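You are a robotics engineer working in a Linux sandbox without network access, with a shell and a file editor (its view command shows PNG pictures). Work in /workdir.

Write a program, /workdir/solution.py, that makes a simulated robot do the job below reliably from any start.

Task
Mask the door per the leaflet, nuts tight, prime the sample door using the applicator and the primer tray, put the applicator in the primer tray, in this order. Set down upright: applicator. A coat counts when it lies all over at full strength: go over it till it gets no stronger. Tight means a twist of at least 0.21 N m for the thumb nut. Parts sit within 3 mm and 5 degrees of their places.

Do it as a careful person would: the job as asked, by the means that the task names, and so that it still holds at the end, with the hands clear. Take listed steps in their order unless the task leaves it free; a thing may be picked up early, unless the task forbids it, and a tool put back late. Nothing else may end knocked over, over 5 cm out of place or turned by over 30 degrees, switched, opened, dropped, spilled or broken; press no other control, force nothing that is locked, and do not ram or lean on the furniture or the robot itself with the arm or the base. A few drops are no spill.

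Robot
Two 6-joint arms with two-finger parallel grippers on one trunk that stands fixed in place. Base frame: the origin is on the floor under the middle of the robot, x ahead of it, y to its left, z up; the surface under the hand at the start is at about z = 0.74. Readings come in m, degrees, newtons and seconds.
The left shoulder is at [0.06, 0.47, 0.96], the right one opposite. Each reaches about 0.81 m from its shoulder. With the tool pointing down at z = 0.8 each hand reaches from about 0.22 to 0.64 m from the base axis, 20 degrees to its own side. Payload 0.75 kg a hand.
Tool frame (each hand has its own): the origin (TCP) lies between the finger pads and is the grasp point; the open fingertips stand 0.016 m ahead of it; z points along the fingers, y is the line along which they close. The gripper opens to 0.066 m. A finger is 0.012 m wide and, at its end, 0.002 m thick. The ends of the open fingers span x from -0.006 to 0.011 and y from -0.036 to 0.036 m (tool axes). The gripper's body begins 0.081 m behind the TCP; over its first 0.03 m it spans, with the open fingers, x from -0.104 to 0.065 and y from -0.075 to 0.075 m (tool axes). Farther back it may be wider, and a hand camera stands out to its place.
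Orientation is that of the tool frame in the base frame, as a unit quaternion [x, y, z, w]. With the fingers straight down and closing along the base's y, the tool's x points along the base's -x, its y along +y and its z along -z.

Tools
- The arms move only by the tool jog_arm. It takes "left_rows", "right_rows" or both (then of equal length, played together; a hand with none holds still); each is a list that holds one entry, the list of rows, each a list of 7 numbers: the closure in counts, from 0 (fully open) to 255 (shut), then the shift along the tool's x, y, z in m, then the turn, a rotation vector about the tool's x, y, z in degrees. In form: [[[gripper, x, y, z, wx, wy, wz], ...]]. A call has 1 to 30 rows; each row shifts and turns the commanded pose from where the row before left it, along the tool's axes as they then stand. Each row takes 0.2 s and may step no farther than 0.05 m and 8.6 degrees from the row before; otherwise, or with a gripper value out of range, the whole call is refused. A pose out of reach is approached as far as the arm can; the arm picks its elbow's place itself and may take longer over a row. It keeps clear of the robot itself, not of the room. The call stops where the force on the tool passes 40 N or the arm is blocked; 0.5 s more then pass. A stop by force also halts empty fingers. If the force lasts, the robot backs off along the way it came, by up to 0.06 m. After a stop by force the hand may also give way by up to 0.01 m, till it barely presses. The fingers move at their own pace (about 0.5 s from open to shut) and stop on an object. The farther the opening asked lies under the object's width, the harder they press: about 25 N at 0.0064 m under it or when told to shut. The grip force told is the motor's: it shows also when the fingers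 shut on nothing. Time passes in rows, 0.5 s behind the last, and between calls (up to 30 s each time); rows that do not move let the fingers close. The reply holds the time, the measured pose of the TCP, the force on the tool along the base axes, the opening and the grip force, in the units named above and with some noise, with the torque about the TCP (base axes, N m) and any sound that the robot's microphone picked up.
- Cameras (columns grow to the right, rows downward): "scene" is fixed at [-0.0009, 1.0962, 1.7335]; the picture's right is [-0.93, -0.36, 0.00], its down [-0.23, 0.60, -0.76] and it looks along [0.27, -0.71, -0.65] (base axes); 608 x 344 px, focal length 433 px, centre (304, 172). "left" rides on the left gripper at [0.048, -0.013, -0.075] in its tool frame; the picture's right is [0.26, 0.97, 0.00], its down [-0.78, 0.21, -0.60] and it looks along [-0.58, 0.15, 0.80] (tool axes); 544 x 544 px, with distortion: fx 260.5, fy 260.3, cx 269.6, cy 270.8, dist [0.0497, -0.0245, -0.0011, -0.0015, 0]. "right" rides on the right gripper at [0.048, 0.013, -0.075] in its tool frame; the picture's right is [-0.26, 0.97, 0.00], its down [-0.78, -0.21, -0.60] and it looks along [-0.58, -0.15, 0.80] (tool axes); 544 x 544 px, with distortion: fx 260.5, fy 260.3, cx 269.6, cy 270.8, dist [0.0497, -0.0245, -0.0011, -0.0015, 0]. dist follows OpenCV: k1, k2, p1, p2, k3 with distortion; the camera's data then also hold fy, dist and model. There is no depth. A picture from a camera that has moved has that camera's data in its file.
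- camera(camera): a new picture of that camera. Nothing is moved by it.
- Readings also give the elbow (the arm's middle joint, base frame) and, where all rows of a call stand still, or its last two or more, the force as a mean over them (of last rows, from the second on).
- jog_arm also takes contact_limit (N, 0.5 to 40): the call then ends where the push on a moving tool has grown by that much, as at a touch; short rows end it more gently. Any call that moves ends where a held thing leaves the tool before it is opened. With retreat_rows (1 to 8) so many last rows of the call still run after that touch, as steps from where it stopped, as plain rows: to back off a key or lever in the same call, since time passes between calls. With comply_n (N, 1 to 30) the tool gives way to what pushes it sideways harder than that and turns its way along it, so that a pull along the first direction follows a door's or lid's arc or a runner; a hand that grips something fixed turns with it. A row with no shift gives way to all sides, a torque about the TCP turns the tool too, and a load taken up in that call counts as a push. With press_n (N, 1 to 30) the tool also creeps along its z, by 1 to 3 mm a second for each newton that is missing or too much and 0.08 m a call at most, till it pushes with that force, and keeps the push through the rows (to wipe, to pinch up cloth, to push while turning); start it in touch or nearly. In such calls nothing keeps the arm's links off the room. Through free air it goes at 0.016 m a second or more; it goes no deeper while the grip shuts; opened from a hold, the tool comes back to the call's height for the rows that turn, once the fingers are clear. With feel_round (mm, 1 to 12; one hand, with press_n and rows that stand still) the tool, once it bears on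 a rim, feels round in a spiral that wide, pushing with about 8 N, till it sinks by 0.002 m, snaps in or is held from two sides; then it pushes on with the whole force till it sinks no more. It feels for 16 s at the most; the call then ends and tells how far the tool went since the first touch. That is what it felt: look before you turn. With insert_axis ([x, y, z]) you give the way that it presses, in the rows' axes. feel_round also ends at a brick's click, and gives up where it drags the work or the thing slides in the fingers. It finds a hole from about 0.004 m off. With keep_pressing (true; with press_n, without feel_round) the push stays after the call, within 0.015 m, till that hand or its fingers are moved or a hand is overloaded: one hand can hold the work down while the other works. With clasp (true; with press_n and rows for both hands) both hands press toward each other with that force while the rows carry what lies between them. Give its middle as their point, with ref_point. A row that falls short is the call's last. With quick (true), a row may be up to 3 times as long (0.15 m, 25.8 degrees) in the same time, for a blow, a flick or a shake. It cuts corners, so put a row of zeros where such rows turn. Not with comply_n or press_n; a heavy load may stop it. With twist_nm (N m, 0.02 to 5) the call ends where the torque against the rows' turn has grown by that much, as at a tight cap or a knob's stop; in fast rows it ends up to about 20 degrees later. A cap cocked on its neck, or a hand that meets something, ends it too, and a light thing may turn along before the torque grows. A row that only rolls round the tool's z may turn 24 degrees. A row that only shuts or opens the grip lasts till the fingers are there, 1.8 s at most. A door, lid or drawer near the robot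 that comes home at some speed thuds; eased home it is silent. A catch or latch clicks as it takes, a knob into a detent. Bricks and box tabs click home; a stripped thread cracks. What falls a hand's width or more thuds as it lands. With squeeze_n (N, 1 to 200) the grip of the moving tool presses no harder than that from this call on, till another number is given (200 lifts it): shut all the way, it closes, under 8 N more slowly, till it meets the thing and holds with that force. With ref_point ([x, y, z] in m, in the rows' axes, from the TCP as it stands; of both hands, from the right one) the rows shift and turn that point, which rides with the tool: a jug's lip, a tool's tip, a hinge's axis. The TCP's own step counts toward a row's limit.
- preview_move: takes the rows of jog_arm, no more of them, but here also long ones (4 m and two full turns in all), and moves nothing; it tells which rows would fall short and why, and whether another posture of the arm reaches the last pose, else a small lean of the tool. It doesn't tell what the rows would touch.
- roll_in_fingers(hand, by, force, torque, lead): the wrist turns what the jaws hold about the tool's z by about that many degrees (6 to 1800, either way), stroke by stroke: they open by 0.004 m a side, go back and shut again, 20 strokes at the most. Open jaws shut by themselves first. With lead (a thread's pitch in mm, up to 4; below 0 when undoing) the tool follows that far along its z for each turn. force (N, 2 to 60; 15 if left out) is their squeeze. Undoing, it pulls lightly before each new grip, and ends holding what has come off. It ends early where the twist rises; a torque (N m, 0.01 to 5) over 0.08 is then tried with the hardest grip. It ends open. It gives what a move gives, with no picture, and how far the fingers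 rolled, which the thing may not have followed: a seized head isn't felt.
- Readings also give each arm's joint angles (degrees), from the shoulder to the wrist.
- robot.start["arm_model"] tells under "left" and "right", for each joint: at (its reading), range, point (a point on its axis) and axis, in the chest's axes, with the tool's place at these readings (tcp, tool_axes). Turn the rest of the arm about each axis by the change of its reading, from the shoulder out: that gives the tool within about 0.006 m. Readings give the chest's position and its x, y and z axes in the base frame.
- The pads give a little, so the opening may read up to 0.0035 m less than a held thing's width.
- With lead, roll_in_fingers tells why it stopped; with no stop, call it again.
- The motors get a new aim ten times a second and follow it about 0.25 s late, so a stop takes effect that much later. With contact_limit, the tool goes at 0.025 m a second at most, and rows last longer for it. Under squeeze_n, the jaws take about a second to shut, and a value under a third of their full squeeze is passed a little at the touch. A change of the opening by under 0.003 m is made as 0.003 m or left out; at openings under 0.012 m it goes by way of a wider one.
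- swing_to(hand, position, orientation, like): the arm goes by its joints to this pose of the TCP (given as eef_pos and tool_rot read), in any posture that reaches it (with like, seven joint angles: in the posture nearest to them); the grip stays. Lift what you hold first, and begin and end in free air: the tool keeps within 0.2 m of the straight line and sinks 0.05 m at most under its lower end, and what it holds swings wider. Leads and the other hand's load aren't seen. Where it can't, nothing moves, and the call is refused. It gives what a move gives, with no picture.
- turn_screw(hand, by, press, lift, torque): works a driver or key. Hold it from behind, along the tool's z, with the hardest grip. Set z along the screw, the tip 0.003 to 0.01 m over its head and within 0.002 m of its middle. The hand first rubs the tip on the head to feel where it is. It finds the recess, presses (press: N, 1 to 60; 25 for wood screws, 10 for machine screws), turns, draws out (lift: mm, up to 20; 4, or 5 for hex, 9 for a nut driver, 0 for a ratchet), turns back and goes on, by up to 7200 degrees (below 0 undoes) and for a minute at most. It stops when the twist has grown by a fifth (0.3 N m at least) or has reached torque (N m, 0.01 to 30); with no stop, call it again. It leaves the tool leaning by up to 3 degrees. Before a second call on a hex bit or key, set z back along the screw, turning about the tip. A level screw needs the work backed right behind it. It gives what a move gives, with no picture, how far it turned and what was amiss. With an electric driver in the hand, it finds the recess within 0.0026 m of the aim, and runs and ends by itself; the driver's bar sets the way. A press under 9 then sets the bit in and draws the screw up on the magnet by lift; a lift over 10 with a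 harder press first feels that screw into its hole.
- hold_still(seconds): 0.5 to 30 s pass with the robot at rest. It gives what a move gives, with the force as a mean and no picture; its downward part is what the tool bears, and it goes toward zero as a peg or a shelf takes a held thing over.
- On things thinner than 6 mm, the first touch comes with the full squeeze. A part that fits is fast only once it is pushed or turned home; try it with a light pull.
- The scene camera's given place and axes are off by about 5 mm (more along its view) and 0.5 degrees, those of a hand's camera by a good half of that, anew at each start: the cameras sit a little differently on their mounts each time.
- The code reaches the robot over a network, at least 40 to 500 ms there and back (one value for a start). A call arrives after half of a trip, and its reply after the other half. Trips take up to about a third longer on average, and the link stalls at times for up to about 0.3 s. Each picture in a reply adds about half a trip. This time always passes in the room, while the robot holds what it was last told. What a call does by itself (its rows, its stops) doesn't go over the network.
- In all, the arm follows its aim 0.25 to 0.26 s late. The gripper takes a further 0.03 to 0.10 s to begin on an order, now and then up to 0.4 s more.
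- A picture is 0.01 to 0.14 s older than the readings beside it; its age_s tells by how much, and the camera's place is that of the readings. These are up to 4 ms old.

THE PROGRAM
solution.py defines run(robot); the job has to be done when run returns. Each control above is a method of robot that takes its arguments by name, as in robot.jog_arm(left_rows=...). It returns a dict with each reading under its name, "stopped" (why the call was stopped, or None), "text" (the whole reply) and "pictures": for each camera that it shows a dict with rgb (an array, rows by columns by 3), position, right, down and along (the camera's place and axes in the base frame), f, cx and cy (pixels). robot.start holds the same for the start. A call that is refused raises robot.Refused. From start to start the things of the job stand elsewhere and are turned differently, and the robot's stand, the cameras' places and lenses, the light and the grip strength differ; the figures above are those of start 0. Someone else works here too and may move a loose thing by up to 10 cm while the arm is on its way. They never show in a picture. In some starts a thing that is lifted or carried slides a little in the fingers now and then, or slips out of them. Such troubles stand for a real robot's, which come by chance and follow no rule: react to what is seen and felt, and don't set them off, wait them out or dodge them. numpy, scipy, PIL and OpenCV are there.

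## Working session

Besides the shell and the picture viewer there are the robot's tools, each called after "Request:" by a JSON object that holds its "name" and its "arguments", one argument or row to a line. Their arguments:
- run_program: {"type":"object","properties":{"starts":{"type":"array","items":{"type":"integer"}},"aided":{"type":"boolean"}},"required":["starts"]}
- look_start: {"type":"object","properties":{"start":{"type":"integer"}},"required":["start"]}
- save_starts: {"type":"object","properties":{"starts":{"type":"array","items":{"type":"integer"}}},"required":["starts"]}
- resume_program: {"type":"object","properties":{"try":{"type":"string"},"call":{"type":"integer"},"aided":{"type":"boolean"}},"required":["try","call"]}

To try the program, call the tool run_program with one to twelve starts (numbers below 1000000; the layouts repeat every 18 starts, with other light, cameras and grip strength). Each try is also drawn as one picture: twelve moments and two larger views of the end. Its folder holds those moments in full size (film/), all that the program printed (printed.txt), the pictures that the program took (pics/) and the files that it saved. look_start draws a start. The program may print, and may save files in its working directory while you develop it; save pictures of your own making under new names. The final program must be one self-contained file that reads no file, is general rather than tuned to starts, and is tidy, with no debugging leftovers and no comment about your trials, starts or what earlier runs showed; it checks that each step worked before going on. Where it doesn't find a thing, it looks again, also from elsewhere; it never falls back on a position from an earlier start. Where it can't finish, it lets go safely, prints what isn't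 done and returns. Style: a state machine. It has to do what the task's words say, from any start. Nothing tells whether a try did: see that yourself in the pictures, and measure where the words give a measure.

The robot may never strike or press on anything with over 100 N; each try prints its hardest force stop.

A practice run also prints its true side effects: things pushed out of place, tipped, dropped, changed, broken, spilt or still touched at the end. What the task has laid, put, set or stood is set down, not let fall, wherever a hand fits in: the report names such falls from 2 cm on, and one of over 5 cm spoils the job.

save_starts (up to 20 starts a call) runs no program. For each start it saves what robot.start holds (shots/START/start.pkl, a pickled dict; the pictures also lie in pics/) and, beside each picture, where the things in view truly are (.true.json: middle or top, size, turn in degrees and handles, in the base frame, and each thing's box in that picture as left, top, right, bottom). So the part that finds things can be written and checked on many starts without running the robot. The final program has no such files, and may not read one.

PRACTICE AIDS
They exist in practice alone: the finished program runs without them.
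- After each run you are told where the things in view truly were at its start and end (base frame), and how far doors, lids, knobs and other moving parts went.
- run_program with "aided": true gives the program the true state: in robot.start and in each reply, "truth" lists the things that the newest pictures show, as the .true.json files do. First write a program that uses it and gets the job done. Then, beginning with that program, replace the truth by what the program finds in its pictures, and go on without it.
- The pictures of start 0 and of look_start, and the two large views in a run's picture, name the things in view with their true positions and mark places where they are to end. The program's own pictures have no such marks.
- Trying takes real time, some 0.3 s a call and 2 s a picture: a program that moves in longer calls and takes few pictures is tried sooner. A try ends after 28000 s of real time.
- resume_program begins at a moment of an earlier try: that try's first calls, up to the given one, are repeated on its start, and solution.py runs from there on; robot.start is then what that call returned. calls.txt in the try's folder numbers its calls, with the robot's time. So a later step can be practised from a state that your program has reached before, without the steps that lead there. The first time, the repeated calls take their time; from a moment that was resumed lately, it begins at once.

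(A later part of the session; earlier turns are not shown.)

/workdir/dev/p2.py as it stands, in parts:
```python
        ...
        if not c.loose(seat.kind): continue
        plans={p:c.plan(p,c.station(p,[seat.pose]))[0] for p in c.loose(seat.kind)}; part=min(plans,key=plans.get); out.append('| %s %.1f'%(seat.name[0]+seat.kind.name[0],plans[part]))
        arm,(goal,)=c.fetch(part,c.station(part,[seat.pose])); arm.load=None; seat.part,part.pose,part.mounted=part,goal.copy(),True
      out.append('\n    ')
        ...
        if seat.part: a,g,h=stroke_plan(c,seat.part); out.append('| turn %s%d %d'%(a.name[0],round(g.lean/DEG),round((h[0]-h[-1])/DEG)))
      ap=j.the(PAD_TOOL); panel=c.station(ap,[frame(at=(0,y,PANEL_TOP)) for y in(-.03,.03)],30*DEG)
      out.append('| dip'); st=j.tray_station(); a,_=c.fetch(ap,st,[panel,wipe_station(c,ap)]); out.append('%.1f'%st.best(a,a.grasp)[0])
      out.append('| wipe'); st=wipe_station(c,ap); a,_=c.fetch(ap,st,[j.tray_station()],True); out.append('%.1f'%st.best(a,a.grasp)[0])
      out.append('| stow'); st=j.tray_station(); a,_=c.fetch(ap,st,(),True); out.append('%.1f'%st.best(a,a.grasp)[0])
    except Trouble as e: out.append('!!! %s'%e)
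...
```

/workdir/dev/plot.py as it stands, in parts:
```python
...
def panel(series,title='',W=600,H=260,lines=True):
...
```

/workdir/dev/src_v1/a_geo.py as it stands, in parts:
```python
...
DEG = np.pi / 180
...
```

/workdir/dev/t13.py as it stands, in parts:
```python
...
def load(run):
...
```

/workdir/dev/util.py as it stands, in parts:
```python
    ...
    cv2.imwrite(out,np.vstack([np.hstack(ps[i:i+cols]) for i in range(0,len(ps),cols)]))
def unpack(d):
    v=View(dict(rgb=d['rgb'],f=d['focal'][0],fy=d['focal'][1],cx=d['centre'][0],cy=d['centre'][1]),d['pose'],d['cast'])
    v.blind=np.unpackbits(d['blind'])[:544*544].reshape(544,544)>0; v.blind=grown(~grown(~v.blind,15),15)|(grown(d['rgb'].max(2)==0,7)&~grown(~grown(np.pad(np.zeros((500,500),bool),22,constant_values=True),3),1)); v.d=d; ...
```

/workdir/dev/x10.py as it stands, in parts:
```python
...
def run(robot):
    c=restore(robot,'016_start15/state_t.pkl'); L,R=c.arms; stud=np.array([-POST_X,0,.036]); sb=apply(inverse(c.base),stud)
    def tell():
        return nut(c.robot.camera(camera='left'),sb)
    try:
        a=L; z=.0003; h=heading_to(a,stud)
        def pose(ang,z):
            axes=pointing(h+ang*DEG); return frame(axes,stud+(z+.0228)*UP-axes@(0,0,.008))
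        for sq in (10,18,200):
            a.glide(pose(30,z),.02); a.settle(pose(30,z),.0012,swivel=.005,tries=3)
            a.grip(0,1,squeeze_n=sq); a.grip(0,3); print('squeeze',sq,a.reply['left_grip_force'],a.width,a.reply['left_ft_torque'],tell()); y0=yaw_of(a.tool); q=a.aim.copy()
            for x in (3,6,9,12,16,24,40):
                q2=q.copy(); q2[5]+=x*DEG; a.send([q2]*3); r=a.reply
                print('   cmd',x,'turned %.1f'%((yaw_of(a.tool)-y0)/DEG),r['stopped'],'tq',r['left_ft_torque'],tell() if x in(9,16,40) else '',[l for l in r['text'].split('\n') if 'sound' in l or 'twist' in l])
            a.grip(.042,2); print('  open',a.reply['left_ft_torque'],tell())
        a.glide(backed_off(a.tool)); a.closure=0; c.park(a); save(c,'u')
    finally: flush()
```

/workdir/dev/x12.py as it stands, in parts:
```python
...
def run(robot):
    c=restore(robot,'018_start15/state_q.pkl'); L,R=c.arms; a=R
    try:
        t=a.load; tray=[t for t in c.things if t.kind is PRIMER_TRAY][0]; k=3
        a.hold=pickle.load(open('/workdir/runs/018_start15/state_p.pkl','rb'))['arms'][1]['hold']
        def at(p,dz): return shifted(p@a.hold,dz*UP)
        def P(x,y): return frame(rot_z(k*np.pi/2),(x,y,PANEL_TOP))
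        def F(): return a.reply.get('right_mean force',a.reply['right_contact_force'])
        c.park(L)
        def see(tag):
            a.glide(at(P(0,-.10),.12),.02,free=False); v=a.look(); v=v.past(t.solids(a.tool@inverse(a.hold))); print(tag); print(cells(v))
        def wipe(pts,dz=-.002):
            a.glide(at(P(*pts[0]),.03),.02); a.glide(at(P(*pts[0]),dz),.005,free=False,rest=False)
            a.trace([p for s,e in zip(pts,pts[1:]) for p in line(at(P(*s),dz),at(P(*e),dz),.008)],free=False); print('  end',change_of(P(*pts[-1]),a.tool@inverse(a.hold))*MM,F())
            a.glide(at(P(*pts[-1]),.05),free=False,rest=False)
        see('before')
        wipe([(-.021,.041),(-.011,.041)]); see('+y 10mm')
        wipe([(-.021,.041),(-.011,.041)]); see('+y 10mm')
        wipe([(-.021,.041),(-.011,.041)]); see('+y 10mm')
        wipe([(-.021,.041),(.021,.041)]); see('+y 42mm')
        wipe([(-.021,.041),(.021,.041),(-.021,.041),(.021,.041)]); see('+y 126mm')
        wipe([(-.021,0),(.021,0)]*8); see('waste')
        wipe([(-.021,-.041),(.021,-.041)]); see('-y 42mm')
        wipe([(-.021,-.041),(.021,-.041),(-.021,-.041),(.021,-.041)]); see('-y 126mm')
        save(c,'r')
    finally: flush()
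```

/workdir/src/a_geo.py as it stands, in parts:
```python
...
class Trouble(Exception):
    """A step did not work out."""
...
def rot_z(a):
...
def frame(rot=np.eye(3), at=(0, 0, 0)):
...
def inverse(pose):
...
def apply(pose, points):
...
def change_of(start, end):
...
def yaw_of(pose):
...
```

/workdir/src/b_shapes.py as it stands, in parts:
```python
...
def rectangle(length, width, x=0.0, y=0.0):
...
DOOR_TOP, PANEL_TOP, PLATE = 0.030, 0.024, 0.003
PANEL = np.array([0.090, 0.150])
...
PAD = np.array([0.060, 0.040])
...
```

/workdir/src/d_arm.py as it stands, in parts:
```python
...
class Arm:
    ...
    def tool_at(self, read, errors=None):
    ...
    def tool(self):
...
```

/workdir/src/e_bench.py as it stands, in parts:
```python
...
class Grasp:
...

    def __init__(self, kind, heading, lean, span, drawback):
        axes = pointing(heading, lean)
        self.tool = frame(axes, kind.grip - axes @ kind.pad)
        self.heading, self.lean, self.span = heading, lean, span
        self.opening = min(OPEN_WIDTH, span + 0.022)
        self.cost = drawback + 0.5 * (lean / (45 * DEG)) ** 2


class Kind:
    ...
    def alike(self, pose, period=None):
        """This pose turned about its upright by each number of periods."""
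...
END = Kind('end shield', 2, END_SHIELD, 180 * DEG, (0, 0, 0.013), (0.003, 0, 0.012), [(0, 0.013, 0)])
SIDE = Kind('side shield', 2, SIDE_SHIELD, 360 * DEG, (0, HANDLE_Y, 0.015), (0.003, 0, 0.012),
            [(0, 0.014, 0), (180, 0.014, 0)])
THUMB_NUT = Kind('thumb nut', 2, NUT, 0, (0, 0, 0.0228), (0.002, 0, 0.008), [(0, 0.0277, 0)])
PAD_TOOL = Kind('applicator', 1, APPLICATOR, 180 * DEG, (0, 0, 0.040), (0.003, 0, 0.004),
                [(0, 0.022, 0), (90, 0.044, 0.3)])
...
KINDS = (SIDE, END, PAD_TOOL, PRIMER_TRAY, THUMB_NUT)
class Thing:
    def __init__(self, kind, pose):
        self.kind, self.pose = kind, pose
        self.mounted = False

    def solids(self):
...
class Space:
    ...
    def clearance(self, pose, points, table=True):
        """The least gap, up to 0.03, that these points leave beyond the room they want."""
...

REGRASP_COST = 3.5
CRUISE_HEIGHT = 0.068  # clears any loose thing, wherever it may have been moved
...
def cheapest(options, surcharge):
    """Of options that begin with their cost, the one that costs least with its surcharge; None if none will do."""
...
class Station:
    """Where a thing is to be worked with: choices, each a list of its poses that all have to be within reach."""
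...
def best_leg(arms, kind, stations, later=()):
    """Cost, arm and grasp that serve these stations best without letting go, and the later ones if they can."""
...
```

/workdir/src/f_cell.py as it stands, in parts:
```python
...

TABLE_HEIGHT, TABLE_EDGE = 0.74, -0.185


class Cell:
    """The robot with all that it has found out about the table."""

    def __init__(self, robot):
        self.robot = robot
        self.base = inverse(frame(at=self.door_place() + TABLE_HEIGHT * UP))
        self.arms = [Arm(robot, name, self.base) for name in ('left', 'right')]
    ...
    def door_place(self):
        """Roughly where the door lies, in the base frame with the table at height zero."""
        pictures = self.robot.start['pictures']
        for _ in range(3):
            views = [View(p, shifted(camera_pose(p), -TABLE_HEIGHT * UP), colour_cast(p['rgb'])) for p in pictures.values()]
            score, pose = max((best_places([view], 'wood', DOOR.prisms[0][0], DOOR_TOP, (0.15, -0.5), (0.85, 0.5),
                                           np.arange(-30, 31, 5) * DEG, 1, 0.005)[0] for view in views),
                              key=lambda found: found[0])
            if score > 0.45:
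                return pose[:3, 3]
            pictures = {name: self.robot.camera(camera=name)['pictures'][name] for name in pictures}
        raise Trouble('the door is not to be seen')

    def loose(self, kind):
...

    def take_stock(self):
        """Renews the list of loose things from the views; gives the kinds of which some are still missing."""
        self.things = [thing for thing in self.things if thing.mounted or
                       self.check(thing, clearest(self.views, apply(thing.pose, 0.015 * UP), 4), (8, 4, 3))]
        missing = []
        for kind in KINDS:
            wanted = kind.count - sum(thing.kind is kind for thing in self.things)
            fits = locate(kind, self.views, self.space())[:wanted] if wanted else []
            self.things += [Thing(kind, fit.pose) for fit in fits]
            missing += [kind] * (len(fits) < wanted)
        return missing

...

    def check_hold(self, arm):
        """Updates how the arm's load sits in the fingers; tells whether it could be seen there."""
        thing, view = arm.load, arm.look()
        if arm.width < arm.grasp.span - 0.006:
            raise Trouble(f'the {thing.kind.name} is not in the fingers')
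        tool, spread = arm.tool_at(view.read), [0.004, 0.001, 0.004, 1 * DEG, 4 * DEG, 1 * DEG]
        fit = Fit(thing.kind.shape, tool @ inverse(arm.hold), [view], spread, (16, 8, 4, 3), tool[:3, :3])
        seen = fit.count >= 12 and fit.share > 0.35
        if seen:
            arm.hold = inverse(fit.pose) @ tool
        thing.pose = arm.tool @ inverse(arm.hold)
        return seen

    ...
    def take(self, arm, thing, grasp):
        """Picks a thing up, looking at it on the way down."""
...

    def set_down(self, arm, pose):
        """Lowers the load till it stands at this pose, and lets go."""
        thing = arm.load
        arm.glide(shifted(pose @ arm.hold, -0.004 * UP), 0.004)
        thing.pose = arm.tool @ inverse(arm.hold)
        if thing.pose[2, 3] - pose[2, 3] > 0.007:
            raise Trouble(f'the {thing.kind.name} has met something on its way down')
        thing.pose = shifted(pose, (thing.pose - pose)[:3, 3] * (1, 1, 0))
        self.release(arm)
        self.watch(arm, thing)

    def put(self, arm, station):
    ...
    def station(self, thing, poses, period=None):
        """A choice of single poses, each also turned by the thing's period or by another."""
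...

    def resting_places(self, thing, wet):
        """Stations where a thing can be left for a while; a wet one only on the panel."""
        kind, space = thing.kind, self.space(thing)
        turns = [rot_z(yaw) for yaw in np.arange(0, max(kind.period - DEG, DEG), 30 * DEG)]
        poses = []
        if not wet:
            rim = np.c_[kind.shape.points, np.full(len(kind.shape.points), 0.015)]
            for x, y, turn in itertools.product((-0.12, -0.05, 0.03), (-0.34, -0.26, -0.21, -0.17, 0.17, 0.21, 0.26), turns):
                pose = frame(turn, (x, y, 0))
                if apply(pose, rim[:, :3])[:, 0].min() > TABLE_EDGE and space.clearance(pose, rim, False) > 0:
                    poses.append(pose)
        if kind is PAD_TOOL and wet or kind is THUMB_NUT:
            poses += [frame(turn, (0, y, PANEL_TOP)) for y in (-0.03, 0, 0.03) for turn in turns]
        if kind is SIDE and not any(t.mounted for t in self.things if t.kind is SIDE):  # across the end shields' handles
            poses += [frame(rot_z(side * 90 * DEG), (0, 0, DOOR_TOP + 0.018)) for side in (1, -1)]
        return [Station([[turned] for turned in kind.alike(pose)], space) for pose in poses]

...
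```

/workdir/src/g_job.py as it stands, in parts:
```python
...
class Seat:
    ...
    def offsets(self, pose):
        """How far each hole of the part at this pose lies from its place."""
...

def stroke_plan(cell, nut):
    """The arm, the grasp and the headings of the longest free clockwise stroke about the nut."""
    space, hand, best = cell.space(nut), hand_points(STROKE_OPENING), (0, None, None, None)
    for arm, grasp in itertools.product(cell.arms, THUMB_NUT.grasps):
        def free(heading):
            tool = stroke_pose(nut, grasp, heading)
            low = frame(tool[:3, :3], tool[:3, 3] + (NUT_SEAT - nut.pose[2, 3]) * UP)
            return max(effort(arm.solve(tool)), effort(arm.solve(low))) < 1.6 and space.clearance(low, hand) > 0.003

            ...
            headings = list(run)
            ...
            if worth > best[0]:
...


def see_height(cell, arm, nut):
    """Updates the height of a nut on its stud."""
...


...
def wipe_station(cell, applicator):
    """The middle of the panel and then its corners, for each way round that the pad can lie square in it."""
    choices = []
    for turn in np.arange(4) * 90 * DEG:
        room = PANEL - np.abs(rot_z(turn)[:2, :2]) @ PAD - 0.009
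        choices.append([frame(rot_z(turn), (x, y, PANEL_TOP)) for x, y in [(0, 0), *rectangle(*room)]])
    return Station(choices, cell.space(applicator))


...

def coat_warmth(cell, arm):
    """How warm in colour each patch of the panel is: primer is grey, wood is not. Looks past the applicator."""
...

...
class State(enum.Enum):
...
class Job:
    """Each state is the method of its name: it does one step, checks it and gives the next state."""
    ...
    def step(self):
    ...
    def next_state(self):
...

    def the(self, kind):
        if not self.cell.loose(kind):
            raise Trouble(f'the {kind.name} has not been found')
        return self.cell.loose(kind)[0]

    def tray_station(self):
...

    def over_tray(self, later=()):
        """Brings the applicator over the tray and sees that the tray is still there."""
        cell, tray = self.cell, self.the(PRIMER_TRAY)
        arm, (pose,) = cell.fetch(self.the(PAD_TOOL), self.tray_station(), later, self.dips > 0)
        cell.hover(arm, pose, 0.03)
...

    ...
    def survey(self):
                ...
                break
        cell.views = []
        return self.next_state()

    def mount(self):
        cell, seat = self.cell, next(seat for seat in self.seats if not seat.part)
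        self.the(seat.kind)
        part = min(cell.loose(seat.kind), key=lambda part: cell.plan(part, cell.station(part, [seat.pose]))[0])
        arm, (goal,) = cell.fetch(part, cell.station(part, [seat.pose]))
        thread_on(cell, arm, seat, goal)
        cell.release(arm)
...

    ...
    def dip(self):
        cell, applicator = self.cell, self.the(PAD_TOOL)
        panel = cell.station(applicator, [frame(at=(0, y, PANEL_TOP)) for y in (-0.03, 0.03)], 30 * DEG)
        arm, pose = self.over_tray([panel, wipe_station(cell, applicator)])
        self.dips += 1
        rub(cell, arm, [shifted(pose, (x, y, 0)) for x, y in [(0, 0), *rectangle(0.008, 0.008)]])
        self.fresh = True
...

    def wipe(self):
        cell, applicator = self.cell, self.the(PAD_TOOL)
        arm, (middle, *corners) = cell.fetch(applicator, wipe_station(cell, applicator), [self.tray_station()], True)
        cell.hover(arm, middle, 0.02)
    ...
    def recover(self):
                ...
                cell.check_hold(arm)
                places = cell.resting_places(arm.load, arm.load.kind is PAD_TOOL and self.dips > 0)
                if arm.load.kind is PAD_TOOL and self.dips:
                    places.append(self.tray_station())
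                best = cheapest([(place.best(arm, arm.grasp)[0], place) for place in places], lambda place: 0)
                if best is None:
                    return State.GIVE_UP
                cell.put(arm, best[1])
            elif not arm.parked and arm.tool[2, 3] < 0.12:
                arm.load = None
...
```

```bash
cd /workdir && python3 - <<'EOF'
def sub(path, old, new, count=1):
    s=open(path).read(); assert old in s, (path, old); open(path,'w').write(s.replace(old,new,count))
s=open('src/f_cell.py').read()
a=s.index('    def resting_places(self')
s=s[:a]+'''    def resting_places(self, thing):
        """Stations where a thing can be left for a while; a wet one only on the panel."""
        kind, space, poses = thing.kind, self.space(thing), []
        turns = np.arange(0, max(kind.period - DEG, DEG), 30 * DEG)
        if not thing.wet:
            rim = np.c_[kind.shape.points, np.full(len(kind.shape.points), 0.015)]
            for x, y, turn in itertools.product((-0.12, -0.05, 0.03), (-0.34, -0.26, -0.21, -0.17, 0.17, 0.21, 0.26), turns):
                pose = frame(rot_z(turn), (x, y, 0))
                if apply(pose, rim[:, :3])[:, 0].min() > TABLE_EDGE and space.clearance(pose, rim, False) > 0:
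                    poses.append(pose)
        if thing.wet or kind is THUMB_NUT:
            poses += [pose for turn in turns for pose in panel_poses(turn, 0.007)]
        if kind is SIDE and len(self.loose(SIDE)) == 2 and not self.loose(END):  # across the end shields' handles
            poses += [frame(rot_z(side * 90 * DEG), (0, 0, DOOR_TOP + 0.018)) for side in (1, -1)]
        return [Station([[turned] for turned in kind.alike(pose)], space) for pose in poses]

    def plan(self, thing, here, goals, later):
        """The first leg of the best way to the goals: cost, arm, grasp, and the resting place if it needs one."""
        best = (*best_leg(self.arms, thing.kind, [here, *goals], later), None)
        if best[0] > REGRASP_COST * (1.3 + len(later)):
            for place in self.resting_places(thing):
                onward = best_leg(self.arms, thing.kind, [*goals, place], later)[0] + REGRASP_COST
                if onward < best[0]:
                    cost, arm, grasp = best_leg(self.arms, thing.kind, [here, place])
                    best = min(best, (cost + onward, arm, grasp, place), key=lambda option: option[0])
        return best

    def holder(self):
        return next((arm for arm in self.arms if arm.load), None)

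    def put_aside(self, arm, onward=lambda place: 0):
        """Leaves the load at the resting place that costs least with the onward way from it."""
        best = cheapest([(place.best(arm, arm.grasp)[0], place) for place in self.resting_places(arm.load)], onward)
        if best is None:
            raise Trouble(f'there is no place to leave the {arm.load.kind.name}')
        self.put(arm, best[1])

    def fetch(self, thing, goals, later=()):
        """Gets a thing into a hand that can work with it at all the goals; gives that arm and the first goal's poses."""
        arm = self.holder()
        if arm and max(goal.best(arm, arm.grasp)[0] for goal in goals) > 1.5 * REGRASP_COST:
            self.put_aside(arm, lambda place: min(100, best_leg(self.arms, thing.kind, [*goals, place], later)[0]))
        for _ in range(3):
            if not self.holder():
                here = self.station(thing, [thing.pose])
                _, arm, grasp, place = self.plan(thing, here, goals, later)
                if arm is None:
                    break
                thing.pose = here.best(arm, grasp)[1][0]
                self.take(arm, thing, grasp)
                if place:
                    self.put(arm, place)
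        if not self.holder():
            raise Trouble(f'the {thing.kind.name} cannot be brought to its place')
        return arm, goals[0].best(arm, arm.grasp)[1]
'''
s=s.replace('''TABLE_HEIGHT, TABLE_EDGE = 0.74, -0.185

''','''TABLE_HEIGHT, TABLE_EDGE = 0.74, -0.185


def panel_poses(turn, margin):
    """Poses of the pad at this turn: in the middle of the panel, then in each corner at a margin from the walls."""
    room = PANEL - np.abs(rot_z(turn)[:2, :2]) @ PAD - 2 * margin
    return [frame(rot_z(turn), (x, y, PANEL_TOP)) for x, y in [(0, 0), *rectangle(*room)]]

''')
s=s.replace("self.things += [Thing(kind, fit.pose) for fit in fits]","self.things += [Thing(kind, fit.pose) for fit in fits]")
open('src/f_cell.py','w').write(s)
sub('src/e_bench.py',"        self.mounted = False\n","        self.mounted = self.wet = False\n")
sub('src/e_bench.py',"REGRASP_COST = 3.5","REGRASP_COST = 2.8")
g='src/g_job.py'
sub(g,"< 1.6 and space","< 2.4 and space")
sub(g,'''    choices = []
    for turn in np.arange(4) * 90 * DEG:
        room = PANEL - np.abs(rot_z(turn)[:2, :2]) @ PAD - 0.009
        choices.append([frame(rot_z(turn), (x, y, PANEL_TOP)) for x, y in [(0, 0), *rectangle(*room)]])
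    return Station(choices, cell.space(applicator))
''','''    return Station([panel_poses(turn, 0.0045) for turn in np.arange(4) * 90 * DEG], cell.space(applicator))
''')
sub(g,'''    def over_tray(self, later=()):''','''    def over_tray(self, also=(), later=()):''')
sub(g,'''cell.fetch(self.the(PAD_TOOL), self.tray_station(), later, self.dips > 0)''','''cell.fetch(self.the(PAD_TOOL), [self.tray_station(), *also], later)''')
sub(g,'''        self.the(seat.kind)
        part = min(cell.loose(seat.kind), key=lambda part: cell.plan(part, cell.station(part, [seat.pose]))[0])
        arm, (goal,) = cell.fetch(part, cell.station(part, [seat.pose]))
''','''        part = min(self.some(seat.kind), key=lambda part: (
            best_leg(cell.arms, seat.kind, [cell.station(part, [pose]) for pose in (part.pose, seat.pose)])[0],
            np.linalg.norm((part.pose - seat.pose)[:3, 3])))
        arm, (goal,) = cell.fetch(part, [cell.station(part, [seat.pose])])
''')
sub(g,'''    def the(self, kind):
        if not self.cell.loose(kind):
            raise Trouble(f'the {kind.name} has not been found')
        return self.cell.loose(kind)[0]
''','''    def some(self, kind):
        if not self.cell.loose(kind):
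            raise Trouble(f'no {kind.name} has been found')
        return self.cell.loose(kind)

    def the(self, kind):
        return self.some(kind)[0]
''')
sub(g,'''        panel = cell.station(applicator, [frame(at=(0, y, PANEL_TOP)) for y in (-0.03, 0.03)], 30 * DEG)
        arm, pose = self.over_tray([panel, wipe_station(cell, applicator)])
        self.dips += 1
''','''        panel = cell.station(applicator, [pose for turn in np.arange(6) * 30 * DEG for pose in panel_poses(turn, 0.007)])
        arm, pose = self.over_tray([panel], [wipe_station(cell, applicator)])
        self.dips, applicator.wet = self.dips + 1, True
''')
sub(g,"cell.fetch(applicator, wipe_station(cell, applicator), [self.tray_station()], True)","cell.fetch(applicator, [wipe_station(cell, applicator)], [self.tray_station()])")
sub(g,'''                places = cell.resting_places(arm.load, arm.load.kind is PAD_TOOL and self.dips > 0)
                if arm.load.kind is PAD_TOOL and self.dips:
                    places.append(self.tray_station())
                best = cheapest([(place.best(arm, arm.grasp)[0], place) for place in places], lambda place: 0)
                if best is None:
                    return State.GIVE_UP
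                cell.put(arm, best[1])
''','''                cell.put_aside(arm)
''')
sub(g,'''        cell.views = []
        return self.next_state()
''','''        cell.views = []
        for applicator in cell.loose(PAD_TOOL):
            applicator.wet = self.dips > 0
        return self.next_state()
''')
p='dev/p2.py'
sub(p,"plans={p:c.plan(p,c.station(p,[seat.pose]))[0] for p in c.loose(seat.kind)}; part=min(plans,key=plans.get); out.append('| %s %.1f'%(seat.name[0]+seat.kind.name[0],plans[part]))","plans={p:(best_leg(c.arms,seat.kind,[c.station(p,[q]) for q in (p.pose,seat.pose)])[0],np.linalg.norm((p.pose-seat.pose)[:3,3])) for p in c.loose(seat.kind)}; part=min(plans,key=plans.get); out.append('| %s %.1f'%(seat.name[0]+seat.kind.name[0],plans[part][0]))")
sub(p,"c.fetch(part,c.station(part,[seat.pose]))","c.fetch(part,[c.station(part,[seat.pose])])")
sub(p,"panel=c.station(ap,[frame(at=(0,y,PANEL_TOP)) for y in(-.03,.03)],30*DEG)","panel=c.station(ap,[pose for turn in np.arange(6) * 30 * DEG for pose in panel_poses(turn, 0.007)])")
sub(p,"c.fetch(ap,st,[panel,wipe_station(c,ap)]);","c.fetch(ap,[st,panel],[wipe_station(c,ap)]); ap.wet=True;")
sub(p,"c.fetch(ap,st,[j.tray_station()],True)","c.fetch(ap,[st],[j.tray_station()])")
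sub(p,"c.fetch(ap,st,(),True)","c.fetch(ap,[st])")
EOF
cat > dev/y_log.py <<'EOF'
from g_job import *
import pickle,time,builtins,traceback
np.set_printoptions(precision=2,suppress=True,linewidth=200)
KN={k.name:k for k in KINDS}
MM=np.repeat([1000,1/DEG],3); LOG=[]; CALLS=[0]; T0=time.time(); SIM=[0]
_OUT=open('out.txt','w')
def say(*a): builtins.print('%4d'%CALLS[0],*[round(float(x),3) if isinstance(x,(float,np.floating)) else x for x in a],file=_OUT,flush=True)
def print(*a): say('!!',*a); builtins.print(*a)
class Spy:
    def __init__(s,robot): s.r=robot; s.start=robot.start; s.Refused=robot.Refused
    def __getattr__(s,k):
        f=getattr(s.r,k)
        def g(**kw):
            CALLS[0]+=1; r=f(**kw); SIM[0]=r.get('time_s',0)
            for l in r['text'].split('\n'):
                if 'sound' in l or 'heard' in l: say('SOUND',l)
            return r
        return g
def wrap(owner,name,after):
    f=owner[name] if isinstance(owner,dict) else getattr(owner,name)
    def g(*a,**kw): return after(f,*a,**kw)
    if isinstance(owner,dict): owner[name]=g
    else: setattr(owner,name,g)
def _look(f,a):
    v=f(a); LOG.append(dict(rgb=cv2.imencode('.jpg',v.rgb,[1,97,cv2.IMWRITE_JPEG_SAMPLING_FACTOR,cv2.IMWRITE_JPEG_SAMPLING_FACTOR_444])[1],pose=v.pose,focal=v.focal,centre=v.centre,cast=a.cast,blind=np.packbits(v.blind),arm=a.name,tool=a.tool_at(v.read),n=CALLS[0],width=a.width,load=a.load and a.load.kind.name,hold=a.hold)); v.log=LOG[-1]; return v
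wrap(Arm,'look',_look)
FITS=[]
def _fit(f,s,*a,**kw): f(s,*a,**kw); FITS[:]=[s]
wrap(Fit,'__init__',_fit)
def fs(): s=FITS[0]; return '%d %.2f %.2f'%(s.count,s.share,getattr(s,'fill',-1))
def _check(f,c,t,*a):
    p=t.pose; r=f(c,t,*a); say('  check',t.kind.name,change_of(p,t.pose)*MM if r else 'GONE',fs()); return r
wrap(Cell,'check',_check)
def _hold(f,c,a):
    h=a.hold; r=f(c,a); say('  hold',change_of(inverse(h),inverse(a.hold))*MM,r,fs(),'w',a.width,'at',a.load.pose[:3,3]*1000); return r
wrap(Cell,'check_hold',_hold)
def _take(f,c,a,t,g):
    say('take',t.kind.name,a.name,'lean',round(g.lean/DEG),'head',round(g.heading/DEG),'at',t.pose[:3,3]*1000,round(yaw_of(t.pose)/DEG)); f(c,a,t,g); say('  miss',change_of(g.tool,a.hold)*MM,'grip',a.reply[a.name+'_grip_force'])
wrap(Cell,'take',_take)
def _set(f,c,a,p):
    say('set_down',p[:3,3]*1000,round(yaw_of(p)/DEG)); f(c,a,p)
wrap(Cell,'set_down',_set)
def _rel(f,c,a):
    say('  release at',(a.tool@inverse(a.hold))[:3,3]*1000); f(c,a)
wrap(Cell,'release',_rel)
def _stock(f,c):
    for v in c.views: v.log['pose']=v.pose; v.log['stock']=CALLS[0]
    r=f(c); say('stock missing',[k.name for k in r],' | '.join('%s %d %d %d %d'%(t.kind.name[:5],*t.pose[:3,3]*1000,yaw_of(t.pose)/DEG) for t in c.things if not t.mounted)); return r
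wrap(Cell,'take_stock',_stock)
def _settle(f,a,goal,*r,**kw):
    n=CALLS[0]; ok=f(a,goal,*r,**kw)
    if not ok: say('  unsettled',change_of(goal,a.tool)*MM)
    return ok
wrap(Arm,'settle',_settle)
G=globals()
def _sits(f,c,a,s,p):
    r=f(c,a,s,p); say('  sits',r,s.offsets(p.pose).ravel()*1000,fs()); return r
wrap(G,'sits',_sits)
def _sp(f,c,n):
    a,g,h=r=f(c,n); say('  strokes',a.name,round(g.lean/DEG),round(h[0]/DEG),round(h[-1]/DEG)); return r
wrap(G,'stroke_plan',_sp)
TW=[]
def _trace(f,a,*r,**kw):
    f(a,*r,**kw)
    if a.closure==255 and not a.load: TW.append(np.dot(a.reply[f'{a.name}_ft_torque'], a.tool[:3, 2]) / a.tool[2, 2])
wrap(Arm,'trace',_trace)
def _sh(f,c,a,n):
    r=f(c,a,n); say('  twists',np.array(TW),'height',r*1000,(FITS[0].pose-n.pose)[:2,3]*1000,fs()); TW.clear(); return r
wrap(G,'see_height',_sh)
def _cw(f,c,a):
    r=f(c,a); say('  coat\n',r.reshape(4,5)); return r
wrap(G,'coat_warmth',_cw)
class Pk(pickle.Pickler):
    def persistent_id(s,o):
        if isinstance(o,Spy): return ('robot',)
        if isinstance(o,Kind): return ('kind',o.name)
        if isinstance(o,Grasp): return [('grasp',k.name,i) for k in KINDS for i,g in enumerate(k.grasps) if g is o][0]
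        if isinstance(o,State): return ('state',o.name)
        if isinstance(o,type) and o.__name__ in('Job','Cell','Arm','Thing','Seat','View'): return ('class',o.__name__)
        if isinstance(o,dict) and 'pictures' in o and o['pictures']: return ('reply',{k:v for k,v in o.items() if k!='pictures'})
def flush(): pickle.dump(LOG,open('log.pkl','wb'))
def save(job):
    if job.cell and not job.cell.views: Pk(open('state_%04d.pkl'%CALLS[0],'wb')).dump(job)
def restore(robot,path):
    spy=Spy(robot)
    class Un(pickle.Unpickler):
        def persistent_load(s,p): return {'robot':lambda:spy,'kind':lambda:KN[p[1]],'grasp':lambda:KN[p[1]].grasps[p[2]],'state':lambda:State[p[1]],'class':lambda:G[p[1]],'reply':lambda:p[1]}[p[0]]()
    CALLS[0]=int(path[-8:-4]); return Un(open('/workdir/runs/'+path,'rb')).load()
def drive(job,until=lambda job:False):
    try:
        while job.state is not State.DONE and not until(job):
            save(job); say('==',job.state.name,'real %.0f cpu %.0f sim %.0f'%(time.time()-T0,time.process_time(),SIM[0])); job.step()
            if job.troubles: flush()
        say('== END real %.0f cpu %.0f sim %.0f'%(time.time()-T0,time.process_time(),SIM[0]))
    except Exception: say(traceback.format_exc()); raise
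    finally: flush()
def run(robot): drive(Job(Spy(robot)))
EOF
cd dev; python3 - <<'EOF'
s=open('util.py').read()
s=s.replace("def unpack(d):\n","def unpack(d):\n    if d['rgb'].ndim<3: d['rgb']=cv2.imdecode(d['rgb'],1)\n")
open('util.py','w').write(s)
EOF
(timeout 550 python3 p2.py 0 1 2 3 4 5 6 7 8 > /tmp/a.txt 2>&1 &) ; timeout 550 python3 p2.py 9 10 11 12 13 14 15 16 17 > /tmp/b.txt 2>&1; sleep 30; cat /tmp/a.txt /tmp/b.txt
```

```text
0 | le 1.0 L21/0 | re 0.8 R14/0 | fs inf L-42/180 >(0.00 0.00 0.048 -90; 0.5) R-42/0 | ns 0.9 L-28/0 | ft 2.0 R42/0 | nt 0.6 R14/0 
     | turn r42 40 | turn r0 210 | dip R42/90 0.3 | wipe 1.6 | stow 0.3 9s
1 | le 0.4 L0/0 | re 2.0 L35/0 | fs 0.5 L-7/180 | ns 0.4 L-7/0 | ft 1.8 L-35/0 | nt 2.1 R42/0 
     | turn l0 210 | turn l0 210 | dip R-14/0 >(-0.12 -0.17 0.000 180; 0.3) L42/0 1.7 | wipe 0.2 | stow 1.7 12s
2 | le 0.4 L-7/0 | re 1.3 R-21/0 | fs 0.5 L0/0 | ns 0.5 L-7/0 | ft 6.8 R-7/0 >(-0.12 -0.17 0.000 -59; 0.2) L14/0 | nt 2.3 R35/0 
     | turn l0 210 | turn l0 210 | dip R-28/0 0.2 | wipe >(-0.02 -0.04 0.024 -90; 0.8) L7/0 0.2 | stow >(-0.02 -0.04 0.024 -90; 0.2) R35/0 0.2 20s
3 | le 0.6 L7/0 | re 1.5 R-28/0 | fs 2.4 L-42/180 | ns 0.6 L-7/0 | ft inf R0/0 >(-0.12 -0.17 0.000 119; 0.2) L28/0 | nt 0.9 R28/0 
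     | turn l42 90 | turn l0 210 | dip R42/0 2.0 | wipe >(-0.02 -0.04 0.024 90; 0.9) L35/0 0.6 | stow >(-0.02 -0.04 0.024 -90; 0.4) R42/0 2.0 13s
4 | le 0.4 L-7/0 | re 2.3 R-28/0 | fs 0.7 L7/0 | ns 0.5 L0/0 | ft 0.6 L14/0 | nt 1.2 R28/0 
     | turn l14 150 | turn l0 210 | dip R-42/0 0.1 | wipe >(-0.02 -0.04 0.024 -90; 1.0) L14/0 0.2 | stow >(-0.02 -0.04 0.024 -90; 0.2) R-42/0 0.1 14s
5 | le 0.4 L-7/0 | re inf R14/0 >(0.03 -0.26 0.000 119; 0.9) L35/0 | fs 0.5 L0/0 | ns 0.5 L0/0 | ft inf R0/0 >(-0.12 -0.26 0.000 -20; 0.2) L21/0 | nt 2.3 R42/0 
     | turn l0 210 | turn l0 210 | dip R49/0 0.2 | wipe >(-0.01 -0.03 0.024 59; 2.8) L7/0 0.2 | stow >(-0.01 -0.03 0.024 -120; 0.1) R49/0 0.2 20s
6 | le 0.6 L7/0 | re 0.5 R7/0 | fs 2.4 L-42/180 | ns 0.7 L-21/0 | ft 1.3 R35/0 | nt 0.4 R7/0 
     | turn r42 90 | turn l0 210 | dip R42/90 1.7 | wipe 0.5 | stow 1.7 13s
7 | le 0.4 L0/0 | re 1.0 R21/0 | fs 1.3 L14/0 | ns 0.5 L-7/0 | ft 4.8 R-7/0 >(-0.12 -0.17 0.000 119; 0.2) L28/0 | nt 0.7 R-28/0 
     | turn l28 120 | turn l0 210 | dip R28/0 0.2 | wipe >(-0.02 -0.04 0.024 90; 0.6) L21/0 0.4 | stow >(-0.02 -0.04 0.024 -90; 0.3) R-28/0 0.2 22s
8 | le 0.8 L14/0 | re 1.0 R14/0 | fs 3.5 L-42/180 | ns 0.8 L7/180 | ft 4.2 R49/0 | nt 0.6 R-21/0 
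     | turn l42 50 | turn l0 210 | dip R28/0 0.4 | wipe >(-0.02 -0.04 0.024 90; 0.6) L42/0 1.3 | stow >(-0.02 -0.04 0.024 -90; 0.6) R28/0 0.4 10s
9 | le 0.4 L0/0 | re 0.8 R-21/0 | fs 1.1 L14/0 | ns 0.4 L-7/0 | ft 4.6 R-7/0 >(-0.12 -0.17 0.000 119; 0.2) L28/0 | nt 0.7 R21/0 
     | turn l28 120 | turn l0 210 | dip R28/90 0.2 | wipe >(-0.00 -0.04 0.024 -30; 0.5) L21/0 0.4 | stow >(-0.02 -0.04 0.024 -90; 0.3) R-28/0 0.2 20s
10 | le 0.4 L-7/0 | re 1.0 R21/0 | fs 1.4 L14/0 | ns 0.4 L-7/0 | ft 1.2 L21/0 | nt 1.0 R21/0 
     | turn l28 120 | turn l0 210 | dip R-28/0 0.2 | wipe >(-0.02 -0.04 0.024 -90; 0.6) L21/0 0.4 | stow >(-0.02 -0.04 0.024 -90; 0.3) R-28/0 0.2 12s
11 | le 0.7 L7/0 | re 0.9 R21/0 | fs 4.4 L-42/180 | ns 1.2 L-7/0 | ft 4.3 R49/0 | nt 0.8 R21/0 
     | turn l42 50 | turn l0 210 | dip R-28/0 0.1 | wipe >(-0.02 -0.04 0.024 -90; 0.6) L49/0 1.2 | stow >(-0.02 -0.04 0.024 -90; 0.6) R-28/0 0.1 10s
12 | le 0.4 L0/0 | re 1.9 R-35/0 | fs 0.7 L7/0 | ns 0.4 L-7/0 | ft 0.7 L21/0 | nt 0.5 L14/0 
     | turn l14 150 | turn l0 210 | dip R-42/90 0.1 | wipe >(-0.01 -0.05 0.024 180; 0.9) L14/0 0.2 | stow >(-0.02 -0.04 0.024 -90; 0.2) R-42/0 0.1 13s
13 | le 0.4 L0/0 | re 1.0 R-21/0 | fs 1.3 L-35/180 | ns 0.4 L-7/0 | ft 4.6 R7/0 >(-0.12 -0.17 0.000 119; 0.2) L28/0 | nt 0.7 R-28/0 
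     | turn l28 120 | turn l0 210 | dip R-28/0 0.1 | wipe >(-0.02 -0.04 0.024 -90; 0.6) L21/0 0.4 | stow >(-0.02 -0.04 0.024 -90; 0.3) R-28/0 0.1 19s
14 | le 0.4 L-7/0 | re 1.9 R-35/0 | fs 0.6 L14/0 | ns 0.4 L-7/0 | ft inf R7/0 >(-0.12 -0.17 0.000 100; 0.2) L21/0 | nt 1.1 R28/0 
     | turn l14 150 | turn l0 210 | dip R-42/0 0.4 | wipe >(-0.02 -0.04 0.024 -90; 1.0) L14/0 0.2 | stow >(-0.01 -0.03 0.024 -120; 0.2) R35/0 0.4 18s
15 | le 0.4 L-7/0 | re 0.7 R-7/0 | fs 0.7 L7/0 | ns 0.5 L-14/0 | ft 2.1 R42/0 | nt 0.6 R-21/0 
     | turn l7 170 | turn l0 210 | dip R42/0 0.3 | wipe 1.9 | stow 0.3 10s
16 | le 0.4 L0/0 | re 0.5 R0/0 | fs 1.2 L14/0 | ns 0.5 L-14/0 | ft 1.2 R35/0 | nt 0.4 R-14/0 
     | turn l35 130 | turn l0 210 | dip R-35/0 0.1 | wipe 0.7 | stow 0.1 11s
17 | le 0.5 L7/0 | re 1.5 R-28/0 | fs 1.6 L-35/180 | ns 0.5 L-7/0 | ft 1.3 L35/0 
     | turn l42 90 | dip R-35/0 0.4 | wipe >(-0.02 -0.04 0.024 -90; 1.2) L-35/0 0.5 | stow >(-0.02 -0.04 0.024 90; 0.4) R-42/0 0.4 8s
```

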